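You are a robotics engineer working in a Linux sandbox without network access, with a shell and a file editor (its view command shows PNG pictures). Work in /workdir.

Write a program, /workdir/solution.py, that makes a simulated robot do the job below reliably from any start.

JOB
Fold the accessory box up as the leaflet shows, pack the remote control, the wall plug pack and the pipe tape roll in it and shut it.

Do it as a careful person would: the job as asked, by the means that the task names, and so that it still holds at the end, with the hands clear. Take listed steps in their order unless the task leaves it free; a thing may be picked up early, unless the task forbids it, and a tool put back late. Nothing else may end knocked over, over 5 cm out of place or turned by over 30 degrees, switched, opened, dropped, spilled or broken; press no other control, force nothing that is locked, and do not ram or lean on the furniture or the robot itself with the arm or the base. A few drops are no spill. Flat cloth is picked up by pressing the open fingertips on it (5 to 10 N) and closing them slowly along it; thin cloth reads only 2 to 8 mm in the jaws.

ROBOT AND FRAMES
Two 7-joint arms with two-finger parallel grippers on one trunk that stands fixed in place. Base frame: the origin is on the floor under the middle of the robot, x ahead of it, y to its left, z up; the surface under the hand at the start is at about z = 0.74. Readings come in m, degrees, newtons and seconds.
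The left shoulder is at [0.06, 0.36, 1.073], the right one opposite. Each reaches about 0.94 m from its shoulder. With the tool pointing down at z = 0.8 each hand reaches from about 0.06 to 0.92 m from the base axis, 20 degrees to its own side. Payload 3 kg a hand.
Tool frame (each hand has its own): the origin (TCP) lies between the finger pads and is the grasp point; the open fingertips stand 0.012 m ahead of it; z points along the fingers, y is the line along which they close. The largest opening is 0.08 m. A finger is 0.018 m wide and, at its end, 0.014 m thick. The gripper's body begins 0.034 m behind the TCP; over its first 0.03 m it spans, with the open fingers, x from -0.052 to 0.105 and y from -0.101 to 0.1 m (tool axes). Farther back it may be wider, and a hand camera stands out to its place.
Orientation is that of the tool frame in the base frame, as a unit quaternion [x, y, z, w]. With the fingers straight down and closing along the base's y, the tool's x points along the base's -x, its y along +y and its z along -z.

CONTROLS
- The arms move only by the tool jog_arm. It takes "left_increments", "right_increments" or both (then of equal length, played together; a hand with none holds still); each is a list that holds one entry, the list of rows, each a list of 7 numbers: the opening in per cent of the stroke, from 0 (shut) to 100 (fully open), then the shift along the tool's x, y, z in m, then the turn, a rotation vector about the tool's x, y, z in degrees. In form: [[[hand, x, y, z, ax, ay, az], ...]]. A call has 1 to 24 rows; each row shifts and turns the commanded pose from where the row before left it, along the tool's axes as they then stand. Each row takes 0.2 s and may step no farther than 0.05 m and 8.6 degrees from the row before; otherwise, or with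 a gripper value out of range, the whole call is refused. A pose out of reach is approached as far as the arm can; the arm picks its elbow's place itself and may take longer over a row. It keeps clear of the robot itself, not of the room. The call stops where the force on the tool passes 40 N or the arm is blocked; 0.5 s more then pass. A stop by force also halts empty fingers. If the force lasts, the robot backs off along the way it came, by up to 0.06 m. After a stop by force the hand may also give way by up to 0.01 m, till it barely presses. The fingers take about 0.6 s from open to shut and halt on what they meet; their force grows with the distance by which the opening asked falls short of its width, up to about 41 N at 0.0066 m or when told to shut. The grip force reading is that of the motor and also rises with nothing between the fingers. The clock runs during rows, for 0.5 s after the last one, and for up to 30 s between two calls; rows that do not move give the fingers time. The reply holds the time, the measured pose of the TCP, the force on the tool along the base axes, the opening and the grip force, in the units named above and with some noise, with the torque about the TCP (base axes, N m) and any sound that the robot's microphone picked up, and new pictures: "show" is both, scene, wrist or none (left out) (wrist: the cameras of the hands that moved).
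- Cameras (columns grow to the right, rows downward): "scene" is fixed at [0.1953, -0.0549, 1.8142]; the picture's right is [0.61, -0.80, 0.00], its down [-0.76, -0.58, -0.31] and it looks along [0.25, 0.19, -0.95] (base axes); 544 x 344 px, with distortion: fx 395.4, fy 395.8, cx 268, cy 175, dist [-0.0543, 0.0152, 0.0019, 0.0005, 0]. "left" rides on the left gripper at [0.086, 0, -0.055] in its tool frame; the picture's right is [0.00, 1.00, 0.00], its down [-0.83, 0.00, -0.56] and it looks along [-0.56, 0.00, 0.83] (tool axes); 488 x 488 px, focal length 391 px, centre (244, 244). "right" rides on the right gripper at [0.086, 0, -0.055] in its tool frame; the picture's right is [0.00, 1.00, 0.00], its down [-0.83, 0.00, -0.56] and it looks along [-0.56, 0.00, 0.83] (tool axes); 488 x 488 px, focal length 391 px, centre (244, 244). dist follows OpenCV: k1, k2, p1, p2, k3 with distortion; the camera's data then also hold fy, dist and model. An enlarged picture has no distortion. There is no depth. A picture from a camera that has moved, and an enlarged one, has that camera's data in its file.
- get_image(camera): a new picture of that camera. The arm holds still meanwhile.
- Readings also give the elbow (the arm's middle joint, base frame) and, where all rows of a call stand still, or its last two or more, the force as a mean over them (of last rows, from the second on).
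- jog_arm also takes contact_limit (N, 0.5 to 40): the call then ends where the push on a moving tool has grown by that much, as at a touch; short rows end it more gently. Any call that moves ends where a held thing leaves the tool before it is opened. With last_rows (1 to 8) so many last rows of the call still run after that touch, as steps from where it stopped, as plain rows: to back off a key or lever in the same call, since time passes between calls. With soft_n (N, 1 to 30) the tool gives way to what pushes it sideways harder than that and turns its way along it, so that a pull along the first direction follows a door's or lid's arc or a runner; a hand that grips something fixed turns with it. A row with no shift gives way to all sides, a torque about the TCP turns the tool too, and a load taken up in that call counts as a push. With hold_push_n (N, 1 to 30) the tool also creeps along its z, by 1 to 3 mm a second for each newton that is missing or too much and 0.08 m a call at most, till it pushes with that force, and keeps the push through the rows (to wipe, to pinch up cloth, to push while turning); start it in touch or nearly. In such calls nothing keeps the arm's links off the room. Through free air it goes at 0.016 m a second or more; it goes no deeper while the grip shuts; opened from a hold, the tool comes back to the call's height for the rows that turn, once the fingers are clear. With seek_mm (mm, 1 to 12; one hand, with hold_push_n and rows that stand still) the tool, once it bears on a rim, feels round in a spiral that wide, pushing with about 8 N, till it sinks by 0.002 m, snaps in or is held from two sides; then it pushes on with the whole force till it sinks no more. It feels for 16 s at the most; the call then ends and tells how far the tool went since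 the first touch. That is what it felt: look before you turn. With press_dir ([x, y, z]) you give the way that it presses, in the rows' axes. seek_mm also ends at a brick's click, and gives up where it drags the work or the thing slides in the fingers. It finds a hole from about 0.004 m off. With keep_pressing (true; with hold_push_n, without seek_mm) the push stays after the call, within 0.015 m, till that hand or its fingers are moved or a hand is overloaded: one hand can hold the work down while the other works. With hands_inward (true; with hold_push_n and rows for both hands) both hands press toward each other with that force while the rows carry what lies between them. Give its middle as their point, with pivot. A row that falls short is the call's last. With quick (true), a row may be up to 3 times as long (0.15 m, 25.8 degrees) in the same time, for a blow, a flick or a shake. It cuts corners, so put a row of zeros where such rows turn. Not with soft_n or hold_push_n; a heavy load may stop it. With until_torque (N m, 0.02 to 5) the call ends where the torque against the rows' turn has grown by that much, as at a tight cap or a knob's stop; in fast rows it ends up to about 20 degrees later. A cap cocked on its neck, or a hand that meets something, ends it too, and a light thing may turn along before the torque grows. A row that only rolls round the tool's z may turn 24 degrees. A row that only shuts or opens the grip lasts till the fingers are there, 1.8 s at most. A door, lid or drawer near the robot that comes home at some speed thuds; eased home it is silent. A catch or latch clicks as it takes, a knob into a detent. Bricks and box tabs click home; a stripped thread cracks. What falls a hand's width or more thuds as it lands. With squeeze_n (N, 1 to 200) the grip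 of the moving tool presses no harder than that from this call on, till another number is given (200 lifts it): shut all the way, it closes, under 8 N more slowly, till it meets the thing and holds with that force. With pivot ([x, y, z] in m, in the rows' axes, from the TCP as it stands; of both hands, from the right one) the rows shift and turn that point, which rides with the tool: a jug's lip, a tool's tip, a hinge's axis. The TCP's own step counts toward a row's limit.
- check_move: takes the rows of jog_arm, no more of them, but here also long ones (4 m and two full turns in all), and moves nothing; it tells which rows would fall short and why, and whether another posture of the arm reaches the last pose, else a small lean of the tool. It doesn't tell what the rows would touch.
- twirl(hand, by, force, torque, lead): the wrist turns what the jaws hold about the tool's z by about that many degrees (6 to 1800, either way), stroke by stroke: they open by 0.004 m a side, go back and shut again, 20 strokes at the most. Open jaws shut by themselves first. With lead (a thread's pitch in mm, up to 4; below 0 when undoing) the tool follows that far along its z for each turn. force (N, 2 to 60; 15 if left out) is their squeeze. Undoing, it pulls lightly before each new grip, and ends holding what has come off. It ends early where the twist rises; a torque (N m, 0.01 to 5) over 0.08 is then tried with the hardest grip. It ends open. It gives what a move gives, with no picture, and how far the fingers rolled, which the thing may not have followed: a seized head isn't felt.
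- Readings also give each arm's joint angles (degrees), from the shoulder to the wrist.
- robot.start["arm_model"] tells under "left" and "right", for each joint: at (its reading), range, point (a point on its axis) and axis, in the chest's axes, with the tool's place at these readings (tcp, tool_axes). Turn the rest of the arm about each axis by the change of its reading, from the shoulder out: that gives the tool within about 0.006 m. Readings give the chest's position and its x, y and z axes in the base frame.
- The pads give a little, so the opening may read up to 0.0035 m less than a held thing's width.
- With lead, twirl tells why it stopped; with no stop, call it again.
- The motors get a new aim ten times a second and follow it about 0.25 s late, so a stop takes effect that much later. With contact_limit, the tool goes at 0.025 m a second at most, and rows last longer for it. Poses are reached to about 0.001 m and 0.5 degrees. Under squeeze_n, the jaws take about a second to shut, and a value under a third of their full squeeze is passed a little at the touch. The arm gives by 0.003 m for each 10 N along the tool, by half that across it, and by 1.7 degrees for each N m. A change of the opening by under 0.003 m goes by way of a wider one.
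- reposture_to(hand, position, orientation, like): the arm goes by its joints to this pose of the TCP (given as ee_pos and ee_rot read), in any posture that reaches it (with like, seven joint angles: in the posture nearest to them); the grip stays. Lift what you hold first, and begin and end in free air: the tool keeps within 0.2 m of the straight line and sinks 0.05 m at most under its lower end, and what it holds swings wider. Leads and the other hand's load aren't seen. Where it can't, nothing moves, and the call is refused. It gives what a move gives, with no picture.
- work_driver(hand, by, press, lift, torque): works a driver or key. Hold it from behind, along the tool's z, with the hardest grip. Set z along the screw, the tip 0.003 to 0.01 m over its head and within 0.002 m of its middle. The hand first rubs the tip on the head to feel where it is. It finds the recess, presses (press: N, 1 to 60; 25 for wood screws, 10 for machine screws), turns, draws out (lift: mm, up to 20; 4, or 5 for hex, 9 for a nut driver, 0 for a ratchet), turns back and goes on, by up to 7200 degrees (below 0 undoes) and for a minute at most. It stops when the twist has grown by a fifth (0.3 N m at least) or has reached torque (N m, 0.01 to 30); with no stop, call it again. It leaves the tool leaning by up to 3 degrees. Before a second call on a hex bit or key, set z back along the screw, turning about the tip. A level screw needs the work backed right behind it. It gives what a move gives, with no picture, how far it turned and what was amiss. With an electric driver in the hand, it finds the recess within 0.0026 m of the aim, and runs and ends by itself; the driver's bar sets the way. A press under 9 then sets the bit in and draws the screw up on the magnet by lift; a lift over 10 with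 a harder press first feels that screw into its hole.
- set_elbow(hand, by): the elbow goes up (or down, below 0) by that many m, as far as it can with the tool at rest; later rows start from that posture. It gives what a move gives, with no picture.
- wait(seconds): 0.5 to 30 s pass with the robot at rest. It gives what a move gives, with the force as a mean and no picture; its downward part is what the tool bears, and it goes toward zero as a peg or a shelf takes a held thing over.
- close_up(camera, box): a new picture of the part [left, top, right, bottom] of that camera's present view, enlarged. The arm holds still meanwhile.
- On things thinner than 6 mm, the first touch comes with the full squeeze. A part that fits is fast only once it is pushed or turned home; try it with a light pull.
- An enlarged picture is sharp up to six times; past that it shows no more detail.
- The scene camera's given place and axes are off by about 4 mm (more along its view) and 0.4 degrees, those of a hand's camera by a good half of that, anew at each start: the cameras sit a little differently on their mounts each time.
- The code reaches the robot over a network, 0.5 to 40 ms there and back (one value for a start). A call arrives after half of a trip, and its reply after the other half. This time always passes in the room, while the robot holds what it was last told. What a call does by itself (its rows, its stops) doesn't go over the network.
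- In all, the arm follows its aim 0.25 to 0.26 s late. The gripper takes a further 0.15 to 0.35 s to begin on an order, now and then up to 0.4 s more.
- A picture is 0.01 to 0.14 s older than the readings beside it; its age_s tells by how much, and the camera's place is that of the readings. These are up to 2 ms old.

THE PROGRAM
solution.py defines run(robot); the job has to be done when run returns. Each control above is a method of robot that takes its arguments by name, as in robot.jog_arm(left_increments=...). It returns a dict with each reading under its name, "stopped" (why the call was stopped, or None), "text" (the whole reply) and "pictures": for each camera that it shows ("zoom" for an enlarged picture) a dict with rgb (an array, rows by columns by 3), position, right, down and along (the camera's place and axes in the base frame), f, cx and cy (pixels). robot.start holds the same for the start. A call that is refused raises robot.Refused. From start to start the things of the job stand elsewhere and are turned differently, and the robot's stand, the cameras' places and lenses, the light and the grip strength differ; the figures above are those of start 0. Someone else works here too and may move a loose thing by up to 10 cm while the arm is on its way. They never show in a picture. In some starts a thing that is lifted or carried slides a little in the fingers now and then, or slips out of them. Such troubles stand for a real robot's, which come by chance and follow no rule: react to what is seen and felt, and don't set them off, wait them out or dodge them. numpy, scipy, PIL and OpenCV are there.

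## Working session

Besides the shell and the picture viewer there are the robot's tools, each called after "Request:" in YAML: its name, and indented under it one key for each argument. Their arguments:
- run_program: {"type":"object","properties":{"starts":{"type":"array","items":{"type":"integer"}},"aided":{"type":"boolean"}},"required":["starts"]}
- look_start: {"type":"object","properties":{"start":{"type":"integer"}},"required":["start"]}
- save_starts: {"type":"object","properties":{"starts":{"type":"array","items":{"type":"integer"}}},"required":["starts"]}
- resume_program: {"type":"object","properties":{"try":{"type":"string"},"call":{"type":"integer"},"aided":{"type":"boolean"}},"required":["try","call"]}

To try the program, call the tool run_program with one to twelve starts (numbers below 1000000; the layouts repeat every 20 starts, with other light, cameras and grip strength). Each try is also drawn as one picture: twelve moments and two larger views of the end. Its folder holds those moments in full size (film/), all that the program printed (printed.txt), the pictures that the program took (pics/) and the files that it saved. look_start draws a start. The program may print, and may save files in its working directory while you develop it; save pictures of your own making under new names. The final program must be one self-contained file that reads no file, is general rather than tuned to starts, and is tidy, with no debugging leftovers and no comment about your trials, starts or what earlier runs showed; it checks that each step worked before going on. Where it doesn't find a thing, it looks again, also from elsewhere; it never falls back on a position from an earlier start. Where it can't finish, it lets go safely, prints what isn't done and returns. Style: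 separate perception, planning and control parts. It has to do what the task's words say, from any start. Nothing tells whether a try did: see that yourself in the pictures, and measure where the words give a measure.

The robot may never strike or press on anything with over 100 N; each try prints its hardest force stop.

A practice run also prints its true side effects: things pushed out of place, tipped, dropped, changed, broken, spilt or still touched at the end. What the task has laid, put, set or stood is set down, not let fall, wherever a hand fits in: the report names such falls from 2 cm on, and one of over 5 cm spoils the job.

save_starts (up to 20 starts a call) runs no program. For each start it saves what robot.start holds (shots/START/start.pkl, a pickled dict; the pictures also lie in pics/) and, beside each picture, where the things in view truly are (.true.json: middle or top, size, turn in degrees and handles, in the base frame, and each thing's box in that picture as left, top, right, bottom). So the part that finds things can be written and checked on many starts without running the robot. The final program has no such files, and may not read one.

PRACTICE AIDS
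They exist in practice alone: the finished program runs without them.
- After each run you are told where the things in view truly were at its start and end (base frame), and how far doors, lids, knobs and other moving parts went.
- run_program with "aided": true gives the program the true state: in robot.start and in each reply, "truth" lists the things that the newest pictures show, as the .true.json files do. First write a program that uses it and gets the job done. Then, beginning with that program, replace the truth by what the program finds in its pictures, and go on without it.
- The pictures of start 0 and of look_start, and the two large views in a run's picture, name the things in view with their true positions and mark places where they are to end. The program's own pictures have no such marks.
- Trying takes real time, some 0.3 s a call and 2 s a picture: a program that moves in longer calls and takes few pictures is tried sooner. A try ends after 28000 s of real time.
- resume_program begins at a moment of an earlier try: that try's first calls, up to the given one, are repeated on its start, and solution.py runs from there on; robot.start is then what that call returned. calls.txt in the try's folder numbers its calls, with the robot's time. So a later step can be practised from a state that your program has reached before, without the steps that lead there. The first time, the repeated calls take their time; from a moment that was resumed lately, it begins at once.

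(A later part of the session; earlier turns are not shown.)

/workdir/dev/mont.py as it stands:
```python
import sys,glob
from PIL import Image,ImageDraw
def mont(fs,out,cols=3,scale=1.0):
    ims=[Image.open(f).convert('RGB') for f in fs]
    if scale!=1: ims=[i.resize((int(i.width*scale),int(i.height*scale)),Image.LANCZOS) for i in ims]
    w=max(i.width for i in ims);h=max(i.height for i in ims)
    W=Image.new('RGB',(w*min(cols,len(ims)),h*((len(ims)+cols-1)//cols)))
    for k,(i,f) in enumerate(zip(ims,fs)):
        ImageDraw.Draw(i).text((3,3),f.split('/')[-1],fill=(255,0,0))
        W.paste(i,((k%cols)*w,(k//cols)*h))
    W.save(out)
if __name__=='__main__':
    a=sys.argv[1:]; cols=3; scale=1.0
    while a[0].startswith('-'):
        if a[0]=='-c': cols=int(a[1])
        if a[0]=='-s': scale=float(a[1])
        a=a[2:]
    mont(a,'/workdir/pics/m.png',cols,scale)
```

```bash
cd /workdir/dev; cat fake.py; cat layouts.py; python layouts.py
```

```text
"""Offline stand-in for the robot: two compliant floating hands, creased card, kinematic arms for clearance checks."""
import numpy as np, mujoco, pickle, cv2, copy
from scipy.spatial.transform import Rotation as Rot
from scipy.spatial import ConvexHull
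from arms import Arm,gap,CN
from layouts import lay
H=('left','right'); TZ=0.74
def rect(u0,u1,v0,v1): return [(u0,v0),(u1,v0),(u1,v1),(u0,v1)]
PAN={}  # name: parent, hinge point, axis, polygon, crease length
PAN['base']=(None,(0,0),None,rect(-61.5,61.5,-103.3,103.3),0)
PAN['front wall']=('base',(-61.5,0),(0,1,0),rect(-123.5,-61.5,-100.5,100.5),200)
PAN['back wall']=('base',(61.5,0),(0,-1,0),rect(61.5,124,-100.5,100.5),200)
PAN['lid']=('back wall',(124,0),(0,-1,0),rect(124,244.5,-92.5,92.5),185)
PAN['tuck flap']=('lid',(244.3,0),(0,-1,0),[(244.5,-87),(283,-87),(296,-80),(301,-66),(301,66),(296,80),(283,87),(244.5,87)],174)
for n,s in (('left',1),('right',-1)):
    m=lambda P,k=1:[(k*u,s*v) for u,v in P]
    ear=[(64.5,100.5),(122,100.5),(120,132),(106,157),(67,157),(64.5,154)]
    PAN[n+' front ear']=('front wall',(-90,s*100.3),(s,0,0),m(ear,-1),57)
    PAN[n+' back ear']=('back wall',(90,s*100.3),(s,0,0),m(ear),57)
    PAN[n+' outer wall']=('base',(0,s*103.3),(s,0,0),m(rect(-62.5,62.5,103.3,166.5)),123)
    PAN[n+' wall top']=(n+' outer wall',(0,s*166.5),(s,0,0),m(rect(-58.5,58.5,166.5,172.5)),117)
    PAN[n+' inner wall']=(n+' wall top',(0,s*172.5),(s,0,0),m(rect(-57.5,57.5,172.5,233.5)),117)
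    PAN[n+' lid wing']=('lid',(180,s*92.5),(s,0,0),m([(128,92.5),(140,118),(158,135),(178,146),(219,146),(238,92.5)]),110)
ITEMS={'remote control':(.044,.135,.018,.09),'wall plug pack':(.07,.045,.022,.05),'pipe tape roll':(.05,.05,.025,.03)}
def f(a): return ' '.join('%.5f'%x for x in a)
def build(c,th,items,edge,mu):
    meshes=[]
    def body(n,o):
        par,hp,ax,poly,L=PAN[n]; P=(np.array(poly)-hp)/1e3; pos=(np.array(hp)-o)/1e3
        if len(P)==4: g=f'<geom name="{n}" class="card" type="box" pos="{f(P.mean(0))} 0" size="{f(np.ptp(P,axis=0)/2)} .0014"/>'
        else:
            meshes.append(f'<mesh name="{n}" vertex="{" ".join(f([x,y,z]) for x,y in P for z in (-.0014,.0014))}"/>'); g=f'<geom name="{n}" class="card" type="mesh" mesh="{n}"/>'
        kids=''.join(body(k,np.array(hp)) for k,v in PAN.items() if v[0]==n)
        if par is None: return f'<body name="base" pos="{c[0]} {c[1]} {TZ+.0014}" euler="0 0 {th}"><freejoint name="base"/>{g}{kids}</body>'
        return f'<body name="{n}" pos="{f(pos)} 0"><joint name="{n}" axis="{f(ax)}" stiffness="{1.15*L/200}" damping="{.01*L/200}" frictionloss="{.018*L/200}" solreffriction=".004 1" solimpfriction=".9999 .9999 .001" armature="2e-5"/>{g}{kids}</body>'
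    B=body('base',np.zeros(2)); hands='';act='';eq=''
    for h in H:
        fg=''
        for k,s in (('a',1),('b',-1)):
            fg+=f'<body name="{h}{k}" gravcomp="1"><joint name="{h}{k}" type="slide" axis="0 {s} 0" range="0 .04" damping="60" armature=".3"/><geom name="{h} tip {k}" class="hand" pos="0 {s*.007} -.011" size=".009 .007 .023"/><geom name="{h} finger {k}" class="hand" pos="0 {s*.0135} -.02" size=".0082 .0125 .014"/></body>'
            act+=f'<position name="{h}{k}" joint="{h}{k}" kp="12000" forcerange="-41 41"/>'
        eq+=f'<joint joint1="{h}a" joint2="{h}b" solref=".005 1"/>'
        hands+=f'''<body name="{h}" gravcomp="1"><inertial pos="0 0 0" mass="1.5" diaginertia=".02 .02 .02"/>'''+''.join(f'<joint name="{h}{i}" type="slide" axis="{f(np.eye(3)[i])}" stiffness="2200" damping="110"/>' for i in range(3))+f'''<joint name="{h}r" type="ball" stiffness="34" damping="1.6"/>
        <geom name="{h} body" class="hand" pos="0 0 -.067" size=".021 .101 .033"/><geom name="{h} block" class="hand" pos="-.035 0 -.063" size=".017 .016 .02"/>
        <geom name="{h} camera" class="hand" pos=".086 0 -.058" size=".016 .014 .016"/><geom name="{h} stalk" class="hand" pos=".05 0 -.07" size=".03 .006 .006"/>
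        <geom name="{h} wrist" class="hand" type="cylinder" pos="0 0 -.17" size=".046 .07"/>{fg}</body>'''
    it=''
    for n,(p,yaw) in items.items():
        a,b,z,m=ITEMS[n]; g=f'type="cylinder" size="{a/2} {z/2}"' if 'roll' in n else f'type="box" size="{a/2} {b/2} {z/2}"'
        it+=f'<body name="{n}" pos="{p[0]} {p[1]} {TZ+z/2}" euler="0 0 {yaw}"><freejoint name="{n}"/><geom name="{n}" {g} mass="{m}" condim="4"/></body>'
    return f'''<mujoco><option timestep="0.002" integrator="implicitfast" cone="elliptic" impratio="40" tolerance="1e-6" noslip_iterations="0"/>
    <default><geom friction="{mu} .002 .0001" solref=".005 1" solimp=".97 .995 .0005"/><default class="card"><geom density="160"/></default><default class="hand"><geom type="box" mass=".02" condim="4"/></default></default>
    <asset>{''.join(meshes)}</asset><worldbody><geom name="table" type="box" pos="{edge+.35} 0 {TZ-.02}" size=".35 .65 .02"/><geom name="plate" type="box" pos="0 0 {TZ-.02}" size=".165 .5 .02"/>
    <geom name="leaflet" type="box" pos="{edge+.49+.15*.423} 0 {TZ+.15*.906}" euler="0 25 0" size=".002 .215 .15"/>{B}{hands}{it}</worldbody><equality>{eq}</equality><actuator>{act}</actuator></mujoco>'''
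TRAY={'front wall':(90,60),'back wall':(85,74),**{a+b:90 for a in('left','right') for b in(' front ear',' back ear',' outer wall',' wall top',' inner wall')}}
class Refused(Exception): pass
class Fake:
    Refused=Refused
    def __init__(s,n=1,mu=0.45,back=31.,pose=None,edge=None,items=True,folds=None):
        T=lay(n); b=T['accessory box']; c=b['centre']; th=b['yaw']+90; a=np.radians(th)
        s.edge=edge or c[0]-max(123.5*np.cos(a)+100*abs(np.sin(a)),106*np.cos(a)+157*abs(np.sin(a)),56*np.cos(a)+234*abs(np.sin(a)))/1e3-.015
        if pose: c,th=pose[:2],pose[2]
        s.items={k:(T[k]['centre'],T[k]['yaw']) for k in ITEMS} if items else {}
        s.m=m=mujoco.MjModel.from_xml_string(build(c,th,s.items,s.edge,mu)); s.d=d=mujoco.MjData(m); s.back=np.radians(back)
        S=pickle.load(open(f'/workdir/shots/{n}/start.pkl','rb')); s.S=S; s.arm={h:Arm(h) for h in H}; s.q={h:np.radians(S[h+'_joint angles']) for h in H}
        s.names=[k for k in PAN if k!='base']; s.qa=np.array([m.joint(k).qposadr[0] for k in s.names]); s.ji=np.array([m.joint(k).id for k in s.names])
        s.L=np.array([PAN[k][4]/200 for k in s.names]); s.worked=np.zeros(len(s.L)); s.lock=np.zeros(len(s.L),bool)
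        for k,v in (folds or {}).items():
            v,rest=v if isinstance(v,tuple) else (v,v)
            i=s.names.index(k); d.qpos[s.qa[i]]=np.radians(v); m.qpos_spring[s.qa[i]]=np.radians(rest); s.worked[i]=abs(np.radians(rest))/.56
        s.cmd={};s.ha={};s.want={};s.aim={}
        for h in H:
            s.ha[h]=m.joint(h+'0').qposadr[0]; s.cmd[h]=(np.array(S[h+'_ee_pos']),Rot.from_quat(S[h+'_ee_rot'])); s.put(h); s.want[h]=s.aim[h]=.04
            for k in 'ab': d.joint(h+k).qpos=.04; d.actuator(h+k).ctrl=.04
        s.track=[];s.near={};s.frames=[];s.calls=0;s.tag='';s.worst={};s.touch={};s.hardest=0; mujoco.mj_forward(m,d); s.watch(); s.sound=None; s.start=s.reply(); s.start['arm_model']=S['arm_model']; s.start['pictures']=S['pictures']
    def put(s,h,q=None):
        p,R=s.cmd[h]; a=s.ha[h]; s.d.qpos[a:a+7]=s.m.qpos_spring[a:a+7]=np.r_[p,np.roll(R.as_quat(),1)]
    def pose(s,h): a=s.ha[h]; return s.d.qpos[a:a+3].copy(),Rot.from_quat(np.roll(s.d.qpos[a+3:a+7],-1))
    def force(s,h):
        mujoco.mj_rnePostConstraint(s.m,s.d); return sum(s.d.body(h+k).cfrc_ext[3:] for k in ('','a','b')).copy()
    def tick(s,poses):
        m,d=s.m,s.d
        for h,(p,qw) in poses.items(): m.qpos_spring[s.ha[h]:s.ha[h]+7]=np.r_[p,qw]
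        for h in H:
            s.aim[h]+=np.clip(s.want[h]-s.aim[h],-.0007,.0007)
            for k in 'ab': d.actuator(h+k).ctrl=s.aim[h]
        mujoco.mj_step(m,d,5)
        q=d.qpos[s.qa]; q0=m.qpos_spring[s.qa]; s.worked=np.maximum(s.worked,np.abs(q)); A=np.degrees(s.worked)
        y=np.radians(np.interp(A,(15,41,57,92,180),(15,27,33,47,90))); q0=np.clip(q0,q-y,q+y)
        q0=q0+(np.clip(q0,q-.87*y,q+.87*y)-q0)*.004
        m.qpos_spring[s.qa]=np.where(s.lock,np.pi/2,q0); m.jnt_stiffness[s.ji]=np.where(s.lock,3,np.interp(A,(15,40,92),(.30,.24,.20))*s.L/y)
    def watch(s):
        m,d=s.m,s.d
        for n in H:
            i=[s.names.index(n+k) for k in (' outer wall',' wall top',' inner wall')]; a=np.degrees(d.qpos[s.qa[i]])
            if a[0]>84 and a.sum()>267.5 and not s.lock[i[0]]: s.lock[i]=True; s.sound='click'
            a,b=sorted((m.geom(c.geom1).name,m.geom(c.geom2).name))
            hand=lambda n:n.split()[-1] in('body','block','camera','stalk','wrist')
            fing=lambda n:n.split()[-1] in 'ab'
            if hand(a) or hand(b) or (fing(a) and fing(b) and a[0]!=b[0]) or 'leaflet' in (a,b) and 'table' not in (a,b): s.touch.setdefault((s.tag,a,b),round(d.time,1))
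    def arms(s,ev=None):
        s.track.append((s.tag,ev,{h:(s.cmd[h][0].copy(),s.cmd[h][1].as_matrix()) for h in H}))
        w=s.worst.setdefault(s.tag,{'gap':(9,),'lim':(99,),'low':(9,),'side':0,'miss':0}); C={}
        for h in H:
            p,R=s.cmd[h]; k=s.arm[h]; s.q[h],ok=k.ik(p,R.as_matrix(),s.q[h],margin=0.01); q=s.q[h]; C[h]=k.capsules(q); w['miss']+=not ok
            mg=np.degrees(np.minimum(q-k.lim[:,0],k.lim[:,1]-q)); w['lim']=min(w['lim'],(round(float(mg.min())),h[0]+str(mg.argmin()+1)))
            w['low']=min(w['low'],min((round(float(min(a[2],b[2])-r-TZ),3),h[0]+CN[i]) for i,(a,b,r) in enumerate(C[h]) if 2<i<10)); w['side']=max(w['side'],round(float(max(max(abs(a[1]),abs(b[1]))+r for a,b,r in C[h])),2))
        if not hasattr(s,'hg'):
            s.hg=[s.m.geom(h+' '+k).id for h in H for k in ('body','block','camera','stalk','wrist')]; s.og=[s.m.geom(k).id for k in list(PAN)+['table','leaflet']]
        for a in s.hg:
            for b in s.og+[x for x in s.hg if x>a+4 and a<s.hg[5]<=x]:
                if s.m.geom_rbound[a]+s.m.geom_rbound[b]+.02<np.linalg.norm(s.d.geom_xpos[a]-s.d.geom_xpos[b]): continue
                x=mujoco.mj_geomDistance(s.m,s.d,a,b,.02,None)
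                if x<.0199 and x!=0: k=(s.m.geom(a).name,s.m.geom(b).name); n=s.near.setdefault(s.tag,{}); n[k]=min(n.get(k,(99,)),(round(x*1e3),round(s.d.time,1)))
        g=gap(C['left'],C['right']); w['gap']=min(w['gap'],(round(float(g[0]),3),g[1],g[2]))
    def rest(s,t):
        for i in range(int(t*100)): s.tick({})
        s.watch()
    def jog_arm(s,left_increments=None,right_increments=None,show=None,contact_limit=None,squeeze_n=None,quick=False,**kw):
        rows={h:r[0] for h,r in (('left',left_increments),('right',right_increments)) if r is not None}; n={len(r) for r in rows.values()}; assert len(n)==1; n=n.pop(); assert 1<=n<=24
        for h,R in rows.items():
            for r in R: assert 0<=r[0]<=100 and np.linalg.norm(r[1:4])<=.05001 and (np.linalg.norm(r[4:])<=8.601 or abs(r[6])<=24 and np.hypot(r[4],r[5])<1e-3),r
            if squeeze_n:
                for k in 'ab': s.m.actuator(h+k).forcerange=[-min(41,squeeze_n),41]
        stopped=None; F0={h:s.force(h) for h in rows}; s.sound=None
        for i in range(n):
            T=20
            if contact_limit: T=max(T,int(max(np.linalg.norm(rows[h][i][1:4]) for h in rows)/.025*100))
            path={}
            for h in rows:
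                r=rows[h][i]; p,R=s.cmd[h]; t=np.arange(1,T+1)[:,None]/T; s.want[h]=r[0]*.0004 if r[0]>0 else -.004
                path[h]=(p+t*R.apply(r[1:4]),R*Rot.from_rotvec(t*np.radians(r[4:])))
            Q={h:np.roll(path[h][1].as_quat(),1,axis=1) for h in rows}
            for j in range(T):
                s.tick({h:(path[h][0][j],Q[h][j]) for h in rows})
                if j%4==3:
                    for h in H:
                        F=s.force(h); s.hardest=max(s.hardest,np.linalg.norm(F))
                        if np.linalg.norm(F)>40: stopped=f'force on the {h} tool passed its limit'
                        if contact_limit and h in rows and np.linalg.norm(F-F0[h])>contact_limit: stopped='touch'
                    if stopped: break
            for h in rows: s.cmd[h]=(path[h][0][j],path[h][1][j])
            s.watch(); s.arms()
            if stopped:
                if stopped!='touch': s.contacts()
                for h in H: s.cmd[h]=s.pose(h); s.m.qpos_spring[s.ha[h]:s.ha[h]+7]=s.d.qpos[s.ha[h]:s.ha[h]+7]
                break
            if i%3==2: s.snap()
        s.rest(.5); return s.reply(stopped,show)
    def reposture_to(s,hand,position,orientation,like=None):
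        k=s.arm[hand]; R=Rot.from_quat(orientation); q,ok=k.ik(np.array(position),R.as_matrix(),np.radians(like) if like is not None else s.q[hand],n=200)
        if not ok: raise Refused('no posture')
        q0=s.q[hand].copy(); N=max(5,int(np.abs(q-q0).max()/.12))
        for i in range(1,N+1):
            s.q[hand]=q0+(q-q0)*i/N; p1,R1=k.fk(s.q[hand])[:2]; R1=Rot.from_matrix(R1); p0,R0=s.cmd[hand]; rv=(R0.inv()*R1).as_rotvec()
            for j in range(1,16): s.tick({hand:(p0+(p1-p0)*j/15,np.roll((R0*Rot.from_rotvec(rv*j/15)).as_quat(),1))})
            s.cmd[hand]=(p1,R1); s.watch(); s.arms(); s.track.pop()
        s.cmd[hand]=(np.array(position),R); s.arms((hand,q.copy())); s.rest(.5); return s.reply()
    def contacts(s,least=3):
        out={}
        for i in range(s.d.ncon):
            c=s.d.contact[i]; F=np.zeros(6); mujoco.mj_contactForce(s.m,s.d,i,F)
            if F[0]>least/3: k=(s.m.geom(c.geom1).name,s.m.geom(c.geom2).name); out[k]=out.get(k,0)+F[0]
        print('CONTACTS',{k:round(v) for k,v in out.items() if v>least},{k:round(np.degrees(s.d.qpos[a])) for k,a in zip(s.names,s.qa) if abs(s.d.qpos[a])>.05})
    def wait(s,seconds): s.rest(seconds); return s.reply()
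    def snap(s): s.frames.append((s.d.time,s.tag,s.d.qpos.copy(),dict(s.q)))
    def truth(s):
        b=s.d.body('base'); R=b.xmat.reshape(3,3); T=[{'name':'accessory box','centre':list(b.xpos.round(4)),'yaw':round(np.degrees(np.arctan2(R[1,0],R[0,0]))-90,1),'tilt':round(np.degrees(np.arccos(min(1,R[2,2]))))}]
        for k,a in zip(s.names,s.qa): T.append({'name':'accessory box '+k,'now':round(float(np.degrees(s.d.qpos[a])),1),'pivot':list(s.d.body(k).xpos),'axis':list(s.d.joint(k).xaxis)})
        for k in s.items:
            b=s.d.body(k); R=b.xmat.reshape(3,3); T.append({'name':k,'centre':list(b.xpos.round(4)),'yaw':round(np.degrees(np.arctan2(R[1,0],R[0,0])),1)})
        return T
    def reply(s,stopped=None,show=None):
        s.calls+=1; s.snap(); r={'chest position':[0,0,1.073],'stopped':stopped,'text':str(getattr(s,'sound','')),'time':round(s.d.time,1),'truth':s.truth(),'pictures':{}}
        if getattr(s,'sound',None): r['sound']=s.sound
        for h in H:
            p,R=s.pose(h); r[h+'_ee_pos']=list(p); r[h+'_ee_rot']=list(R.as_quat()); r[h+'_ft_force']=list(s.force(h).round(1)); r[h+'_moment']=[0,0,0]
            r[h+'_gripper_width']=round(float(s.d.joint(h+'a').qpos[0]+s.d.joint(h+'b').qpos[0]),4); r[h+'_grip_force']=abs(float(s.d.actuator(h+'a').force[0])); r[h+'_joint angles']=list(np.degrees(s.q[h]).round(1))
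        return r
    def report(s):
        for t,w in s.worst.items():
            print('%-14s'%t,'gap',*w['gap'],'lim',*w['lim'],'low',*w['low'],'side',w['side'],'MISS %d'%w['miss'] if w['miss'] else '','; '.join('%s/%s %d@%.0f'%(*k,*v) for k,v in sorted(s.near.get(t,{}).items(),key=lambda x:x[1])[:4] if v[0]<12))
        for k,t in s.touch.items(): print('TOUCH',t,k)
        print('calls',s.calls,'time',round(s.d.time),'hardest',round(s.hardest))
    def hulls(s):
        if not hasattr(s,'_h'):
            m=s.m; s._h={}
                z=m.geom_size[g]
                if m.geom_type[g]==6: V=np.array([[x,y,w] for x in(-1,1) for y in(-1,1) for w in(-1,1)])*z
                elif m.geom_type[g]==5: V=np.array([[z[0]*np.cos(a),z[0]*np.sin(a),w*z[1]] for a in np.arange(10)*np.pi/5 for w in(-1,1)])
                else: i=m.geom_dataid[g]; V=m.mesh_vert[m.mesh_vertadr[i]:m.mesh_vertadr[i]+m.mesh_vertnum[i]].astype(float)
                s._h[g]=(V,ConvexHull(V))
        return s._h
    def draw(s,fr,eye,size=(400,300),foc=520,arms=True):
        d=mujoco.MjData(s.m); d.qpos[:]=fr[2]; mujoco.mj_kinematics(s.m,d); at=d.body('base').xpos*[1,1,0]+[0.02,0,TZ+.07]; e=at+eye
        z=(at-e)/np.linalg.norm(at-e); x=np.cross(z,[0,0,1]); x/=np.linalg.norm(x); C=np.array([x,np.cross(z,x),z]); W,Hh=size
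        img=np.full((Hh,W,3),235,np.uint8); zb=np.full((Hh,W),9.,np.float32); X,Y=np.meshgrid((np.arange(W)-W/2)/foc,(np.arange(Hh)-Hh/2)/foc)
        for g,(V,hull) in s.hulls().items():
            n=s.m.geom(g).name; R=C@d.geom_xmat[g].reshape(3,3); t=C@(d.geom_xpos[g]-e); P=V@R.T+t
            if n in('table','plate'): continue
            uv=(P[:,:2]/P[:,2:]*foc+[W/2,Hh/2]); col=np.array((110,160,200) if n in PAN else (255,255,255) if n=='leaflet' else (80,200,80) if n in ITEMS else (220,120,90) if n[0]=='l' else (90,90,230))
            for tri,eq in zip(hull.simplices,hull.equations):
                nn=R@eq[:3]; dd=nn@P[tri[0]]
                if dd>=0: continue
                q=uv[tri]; x0,y0=np.maximum(q.min(0).astype(int)-1,0); x1,y1=np.minimum(q.max(0).astype(int)+2,[W,Hh])
                if x1<=x0 or y1<=y0: continue
                mk=np.zeros((y1-y0,x1-x0),np.uint8); cv2.fillConvexPoly(mk,np.round((q-[x0,y0])*16).astype(np.int32),1,shift=4); sl=np.s_[y0:y1,x0:x1]
                zz=np.clip(dd/(nn[0]*X[sl]+nn[1]*Y[sl]+nn[2]),P[tri,2].min(),P[tri,2].max()); ok=(mk>0)&(zz<zb[sl]); zb[sl][ok]=zz[ok]; img[sl][ok]=col*(.62+.38*(C.T@nn)@[-.35,.35,.87])
        cv2.putText(img,'%.1f %s'%fr[:2],(3,12),0,.4,(0,0,0)); return img
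    def film(s,t0=0,t1=1e9,n=12,eye=(-.45,-.5,.35),out='/workdir/pics/m.png',cols=4,**kw):
        F=[x for x in s.frames if t0<=x[0]<=t1]; ts=np.array([x[0] for x in F]); I=[s.draw(F[np.abs(ts-t).argmin()],np.array(eye),**kw) for t in np.linspace(ts[0],ts[-1],n)]
        I+=[I[0]*0]*(-len(I)%cols); cv2.imwrite(out,np.vstack([np.hstack(I[i:i+cols]) for i in range(0,len(I),cols)]))
if __name__=='__main__':
    import sys,time
    g={}; exec(open('/workdir/dev/lib0.py').read()+open('/workdir/dev/e15.py').read(),g); r=Fake(1); t=time.time(); g['run'](r); r.report(); print(time.time()-t); r.film()
import json,glob,numpy as np,cv2
def lay(n):
    T={}
    for f in glob.glob(f'/workdir/shots/{n}/pics/*.true.json'):
        for t in json.load(open(f))['things']: T[t['name']]=t
    return T
if __name__=='__main__':
    for n in range(20):
        T=lay(n); b=T['accessory box']; th=b['yaw']+90; c=np.array(b['centre'][:2]); a=np.radians(th); B=np.array([[np.cos(a),-np.sin(a)],[np.sin(a),np.cos(a)]])
        s=f'{n:2d} c {c[0]:.3f} {c[1]:6.3f} th {th:5.0f} '
        for k in ('remote control','wall plug pack','pipe tape roll'):
            if k in T:
                p=np.array(T[k]['centre'][:2]); q=B.T@(p-c)*1e3; s+=f'| {k[:4]} {p[0]:.2f} {p[1]:5.2f} uv {q[0]:4.0f} {q[1]:4.0f} y{T[k]["yaw"]:4.0f} '
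            else: s+='| ? '
        print(s)
 0 c 0.394  0.073 th     2 | remo 0.37  0.46 uv  -13  390 y 127 | wall 0.42 -0.29 uv   10 -365 y  64 | pipe 0.55 -0.17 uv  145 -243 y 112 
 1 c 0.458 -0.015 th     3 | remo 0.67  0.35 uv  233  349 y 169 | wall 0.73 -0.22 uv  260 -216 y   1 | pipe 0.41 -0.33 uv  -66 -313 y 105 
 2 c 0.386  0.000 th    28 | remo 0.53  0.35 uv  292  243 y -32 | wall 0.49 -0.41 uv -100 -411 y -62 | pipe 0.60 -0.21 uv   92 -290 y-113 
 3 c 0.470  0.021 th     0 | remo 0.48  0.39 uv   10  370 y -99 | wall 0.73 -0.28 uv  256 -303 y-122 | pipe 0.50 -0.32 uv   33 -342 y  91 
 4 c 0.356  0.072 th    -3 | remo 0.49  0.43 uv  116  370 y   2 | wall 0.41 -0.25 uv   70 -316 y  77 | pipe 0.53 -0.16 uv  190 -222 y-155 
 5 c 0.447 -0.026 th    -1 | remo 0.37  0.35 uv  -87  378 y -74 | wall 0.59 -0.26 uv  144 -236 y 143 | pipe 0.49 -0.34 uv   46 -311 y  22 
 6 c 0.413 -0.012 th     8 | remo 0.50  0.35 uv  134  346 y  45 | wall 0.57 -0.33 uv  108 -336 y-175 | pipe 0.40 -0.37 uv  -66 -355 y-145 
 7 c 0.379 -0.050 th    25 | remo 0.60  0.31 uv  357  235 y -34 | wall 0.37 -0.40 uv -154 -313 y  35 | pipe 0.33 -0.28 uv -142 -192 y-143 
 8 c 0.419 -0.009 th    13 | remo 0.56  0.23 uv  188  206 y  84 | wall 0.33 -0.37 uv -170 -334 y  11 | pipe 0.53 -0.33 uv   32 -334 y -32 
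 9 c 0.358 -0.009 th    17 | remo 0.55  0.30 uv  277  236 y 169 | wall 0.41 -0.31 uv  -43 -305 y  60 | pipe 0.42 -0.43 uv  -62 -422 y 103 
10 c 0.432 -0.058 th    10 | remo 0.55  0.32 uv  183  354 y -83 | wall 0.63 -0.33 uv  152 -304 y -69 | pipe 0.49 -0.39 uv   -4 -332 y 104 
11 c 0.539  0.000 th   -19 | remo 0.59  0.27 uv  -35  274 y  70 | wall 0.43 -0.30 uv   -5 -316 y -86 | pipe 0.75 -0.24 uv  282 -160 y  87 
12 c 0.340  0.083 th    22 | remo 0.41  0.48 uv  212  343 y  -4 | wall 0.53 -0.22 uv   64 -351 y 147 | pipe 0.44 -0.41 uv  -94 -498 y-169 
13 c 0.491 -0.050 th   -16 | remo 0.49  0.40 uv -127  428 y  20 | wall 0.73 -0.30 uv  294 -172 y 158 | pipe 0.55 -0.34 uv  137 -267 y  45 
14 c 0.451 -0.011 th     1 | remo 0.66  0.21 uv  215  217 y -15 | wall 0.47 -0.37 uv   17 -357 y 123 | pipe 0.60 -0.33 uv  141 -318 y  29 
15 c 0.419 -0.085 th     8 | remo 0.45  0.40 uv  100  475 y 161 | wall 0.52 -0.47 uv   43 -394 y -43 | pipe 0.59 -0.32 uv  138 -253 y -72 
16 c 0.367 -0.085 th   -29 | remo 0.59  0.20 uv   58  352 y  72 | wall 0.57 -0.40 uv  330 -178 y-106 | pipe 0.32 -0.39 uv  106 -284 y 163 
17 c 0.430 -0.092 th    16 | remo 0.34  0.29 uv   19  393 y 178 | wall 0.36 -0.44 uv -161 -314 y  10 | pipe 0.41 -0.34 uv  -86 -233 y  91 
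18 c 0.469 -0.015 th    -8 | remo 0.50  0.34 uv  -22  360 y 107 | wall 0.57 -0.29 uv  140 -259 y -22 | pipe 0.72 -0.22 uv  279 -172 y-123 
19 c 0.360 -0.066 th    28 | remo 0.48  0.38 uv  317  341 y  45 | wall 0.35 -0.38 uv -159 -274 y 142 | pipe 0.68 -0.31 uv  168 -367 y  24 
```

```bash
cd /workdir; ls runs/038 runs/039; for r in 037 038; do f=$(ls runs/$r/*.py 2>/dev/null | head -1); echo == $f; tac $f | sed '/^def run/q' | tac; done; cat runs/038/printed.txt | cut -c1-220 | head -60
```

```text
==
==ls: cannot access 'runs/038': No such file or directory
ls: cannot access 'runs/039': No such file or directory
cat: runs/038/printed.txt: No such file or directory
```

```bash
cd /workdir; cat runs/039/printed.txt | cut -c1-230; cat runs/039/calls.txt | head -20; cat dev/arms.py dev/post.py
```

```text
import numpy as np
from kin import Kin,rod
from scipy.spatial.transform import Rotation as Rot
# capsules in the zero posture of the right arm: (joint index, a, b, r)
CAPS=[(0,(0.06,-.36,.80),(0.06,-.36,1.02),.065),(1,(0.06,-.42,1.073),(0.06,-.30,1.073),.065),(2,(0.06,-.36,1.15),(0.075,-.36,1.32),.06),
 (3,(0.142,-.42,1.389),(0.142,-.30,1.389),.06),(4,(0.07,-.36,1.46),(0.06,-.36,1.56),.06),(4,(0.06,-.29,1.57),(0.06,-.27,1.74),.036),
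 (4,(0.06,-.30,1.773),(0.06,-.275,1.773),.05),(5,(0.06,-.37,1.773),(0.06,-.32,1.773),.05),(5,(0.05,-.36,1.773),(-.028,-.36,1.76),.047),
 (6,(-.028,-.36,1.735),(-.028,-.36,1.86),.046),(6,(-.028,-.435,1.912),(-.028,-.285,1.912),.032)]
CN=['l1','l2','l3','elbow','l5a','l5b','bulge','l6','l6b','l7','hand']
class Arm(Kin):
    def __init__(s,hand):
        super().__init__(hand); T0=s.fk(np.zeros(7))[4]; m=np.array([1,1 if hand=='right' else -1,1]); s.caps=[]
        for j,a,b,r in CAPS:
            R,t=T0[j]; s.caps.append((j,R.T@(m*a-t),R.T@(m*b-t),r))
    def capsules(s,q):
        T=s.fk(q)[4]; return [(T[j][0]@a+T[j][1],T[j][0]@b+T[j][1],r) for j,a,b,r in s.caps]
def segd(p1,q1,p2,q2):
    d1=q1-p1;d2=q2-p2;r=p1-p2;a=d1@d1;e=d2@d2;f=d2@r;c=d1@r;b=d1@d2;den=a*e-b*b
    s=min(1,max(0,(b*f-c*e)/den)) if den>1e-12 else 0; t=(b*s+f)/e
    if t<0:t=0;s=min(1,max(0,-c/a))
    elif t>1:t=1;s=min(1,max(0,(b-c)/a))
    d=p1+d1*s-p2-d2*t; return (d@d)**.5
def gap(CL,CR):
    return min((segd(a,b,c,d)-r-r2,CN[i],CN[j]) for i,(a,b,r) in enumerate(CL) if i>2 for j,(c,d,r2) in enumerate(CR) if j>2)
def slide(k,q,p,R,n=20):
    p0,R0=k.fk(q)[:2]; rv=Rot.from_matrix(R@R0.T).as_rotvec()
    for i in range(1,n+1): q,ok=k.ik(p0+(p-p0)*i/n,Rot.from_rotvec(rv*i/n).as_matrix()@R0,q)
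    return q,ok
if __name__=='__main__':
    import pickle
    from lib0 import *
    S=pickle.load(open('/workdir/shots/1/start.pkl','rb')); L,Rr=Arm('left'),Arm('right')
    class B: c=A(0.458,-0.0152,0.74); B=rz(2.55)
    def Wp(u,v,w,R): return W(B,u,v,w,R)[:2]
    for RL,pts in ((DOWN,[(-95,-45,3,DOWN),(-73,-70,3,DOWN),(-30,-100,3,DOWN),(-16,-130,3,DOWN),(-45,-45,3,ry(-20)@DOWN)]),(ry(25)@DOWN,[(-100,-45,35,DOWN)])):
        ql,_=slide(L,np.radians(S['left_joint angles']),*Wp(35,-10,3,RL)); print(np.degrees(ql).round(1))
        for u,v,w,R in pts:
            q,_=slide(Rr,np.radians(S['right_joint angles']),*Wp(-138,-45,100,DOWN)); q,_=slide(Rr,q,*Wp(u,v,w,R))
            print(u,v,np.degrees(q).round(1),gap(L.capsules(ql),Rr.capsules(q)))
"""posture planner on a recorded Fake track"""
import numpy as np,pickle,sys
from arms import Arm,gap
H=('left','right'); A={h:Arm(h) for h in H}
def follow(h,track,i0,i1,q):
    Q=[];k=A[h]
    for i in range(i0,i1):
        if Q and np.allclose(track[i][2][h][0],track[i-1][2][h][0],atol=1e-6) and np.allclose(track[i][2][h][1],track[i-1][2][h][1],atol=1e-6): Q.append(q); continue
        q,ok=k.ik(*track[i][2][h],q,margin=.01)
        if not ok: return Q+[None]*(i1-i)
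        Q.append(q)
    return Q
def manifold(h,p,R,n=60):
    k=A[h]; out=[]; rng=np.random.default_rng(0)
    for i in range(n*3):
        q,ok=k.ik(p,R,np.radians([rng.uniform(-30,90),rng.uniform(0,50),rng.uniform(-60,70),130,rng.uniform(-120,120),rng.uniform(-20,60),rng.uniform(-180,100)]),n=80)
        if ok and q[1]>-.5 and abs(q[2])<1.6 and all(np.abs(q-x).max()>.2 for x in out): out.append(q)
    return sorted(out,key=lambda q:q[2])
def base(track,q0):
    Q={}
    for h in H:
        ev=[i for i,t in enumerate(track) if t[1] and t[1][0]==h]; b=[0]+ev+[len(track)]; Q[h]=[]
        for i0,i1 in zip(b,b[1:]): Q[h]+=follow(h,track,i0,i1,track[i0][1][1] if i0 in ev else q0[h]) if i1>i0 else []
    return Q
def score(h,track,i0,Qh,Q):
    o=H[1-H.index(h)]; k=A[h]; g=(9,);lim=(99,);side=0;jump=0;last=None
    for j,q in enumerate(Qh):
        if q is None: return 'MISS at '+track[i0+j][0]
        if last is not None: jump=max(jump,np.degrees(np.abs(q-last).max()))
        last=q; mg=np.degrees(np.minimum(q-k.lim[:,0],k.lim[:,1]-q)); lim=min(lim,(round(mg.min()),int(mg.argmin()+1),track[i0+j][0]))
        if j%3 or Q[o][i0+j] is None: continue
        C=k.capsules(q); x=gap(C,A[o].capsules(Q[o][i0+j])); g=min(g,(round(float(x[0]),3),x[1],x[2],track[i0+j][0])); side=max(side,max(max(abs(a[1]),abs(b[1]))+r for a,b,r in C))
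    return f'gap {g} lim {lim} side {side:.2f} jump {jump:.0f} end {np.degrees(last).round().astype(int).tolist()}'
if __name__=='__main__':
    track,q0=pickle.load(open('/tmp/track.pkl','rb')); Q=base(track,q0); E=[i for i,t in enumerate(track) if t[1]]
    for n,i in enumerate(E):
        h,q=track[i][1]; nx=[j for j in E if j>i and track[j][1][0]==h]; i1=nx[0] if nx else len(track)
        print(n,h,track[i+1][0],np.degrees(q).round().astype(int).tolist(),score(h,track,i,Q[h][i:i1],Q))
        if str(n) in sys.argv[1:]:
            print('   from',np.degrees(Q[h][i-1]).round().astype(int).tolist())
            for c in manifold(h,*track[i][2][h]): print('     ',np.degrees(c).round().astype(int).tolist(),score(h,track,i,follow(h,track,i,i1,c),Q))cat: runs/039/printed.txt: No such file or directory
cat: runs/039/calls.txt: No such file or directory
```

```bash
cd /workdir; ls; ls runs | tail -8; cat dev/last.sh
```

```text
dev
pics
runs
shots
solution.py
start0
032_start1
033_start1
034_start1
035_start1
036_start1
037_start1
038_start1
039_start1
#!/bin/bash
cd /workdir; date; d=$(ls -d runs/* | tail -1); echo $d; cut -c1-${W:-260} $d/printed.txt | tail -${N:-80}; python3 dev/mont.py -c ${C:-4} -s ${S:-0.75} $(ls $d/pics/*.png | grep -v /000_ | tail -${K:-11}) $(ls $d/film/*.png | tail -1)
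```

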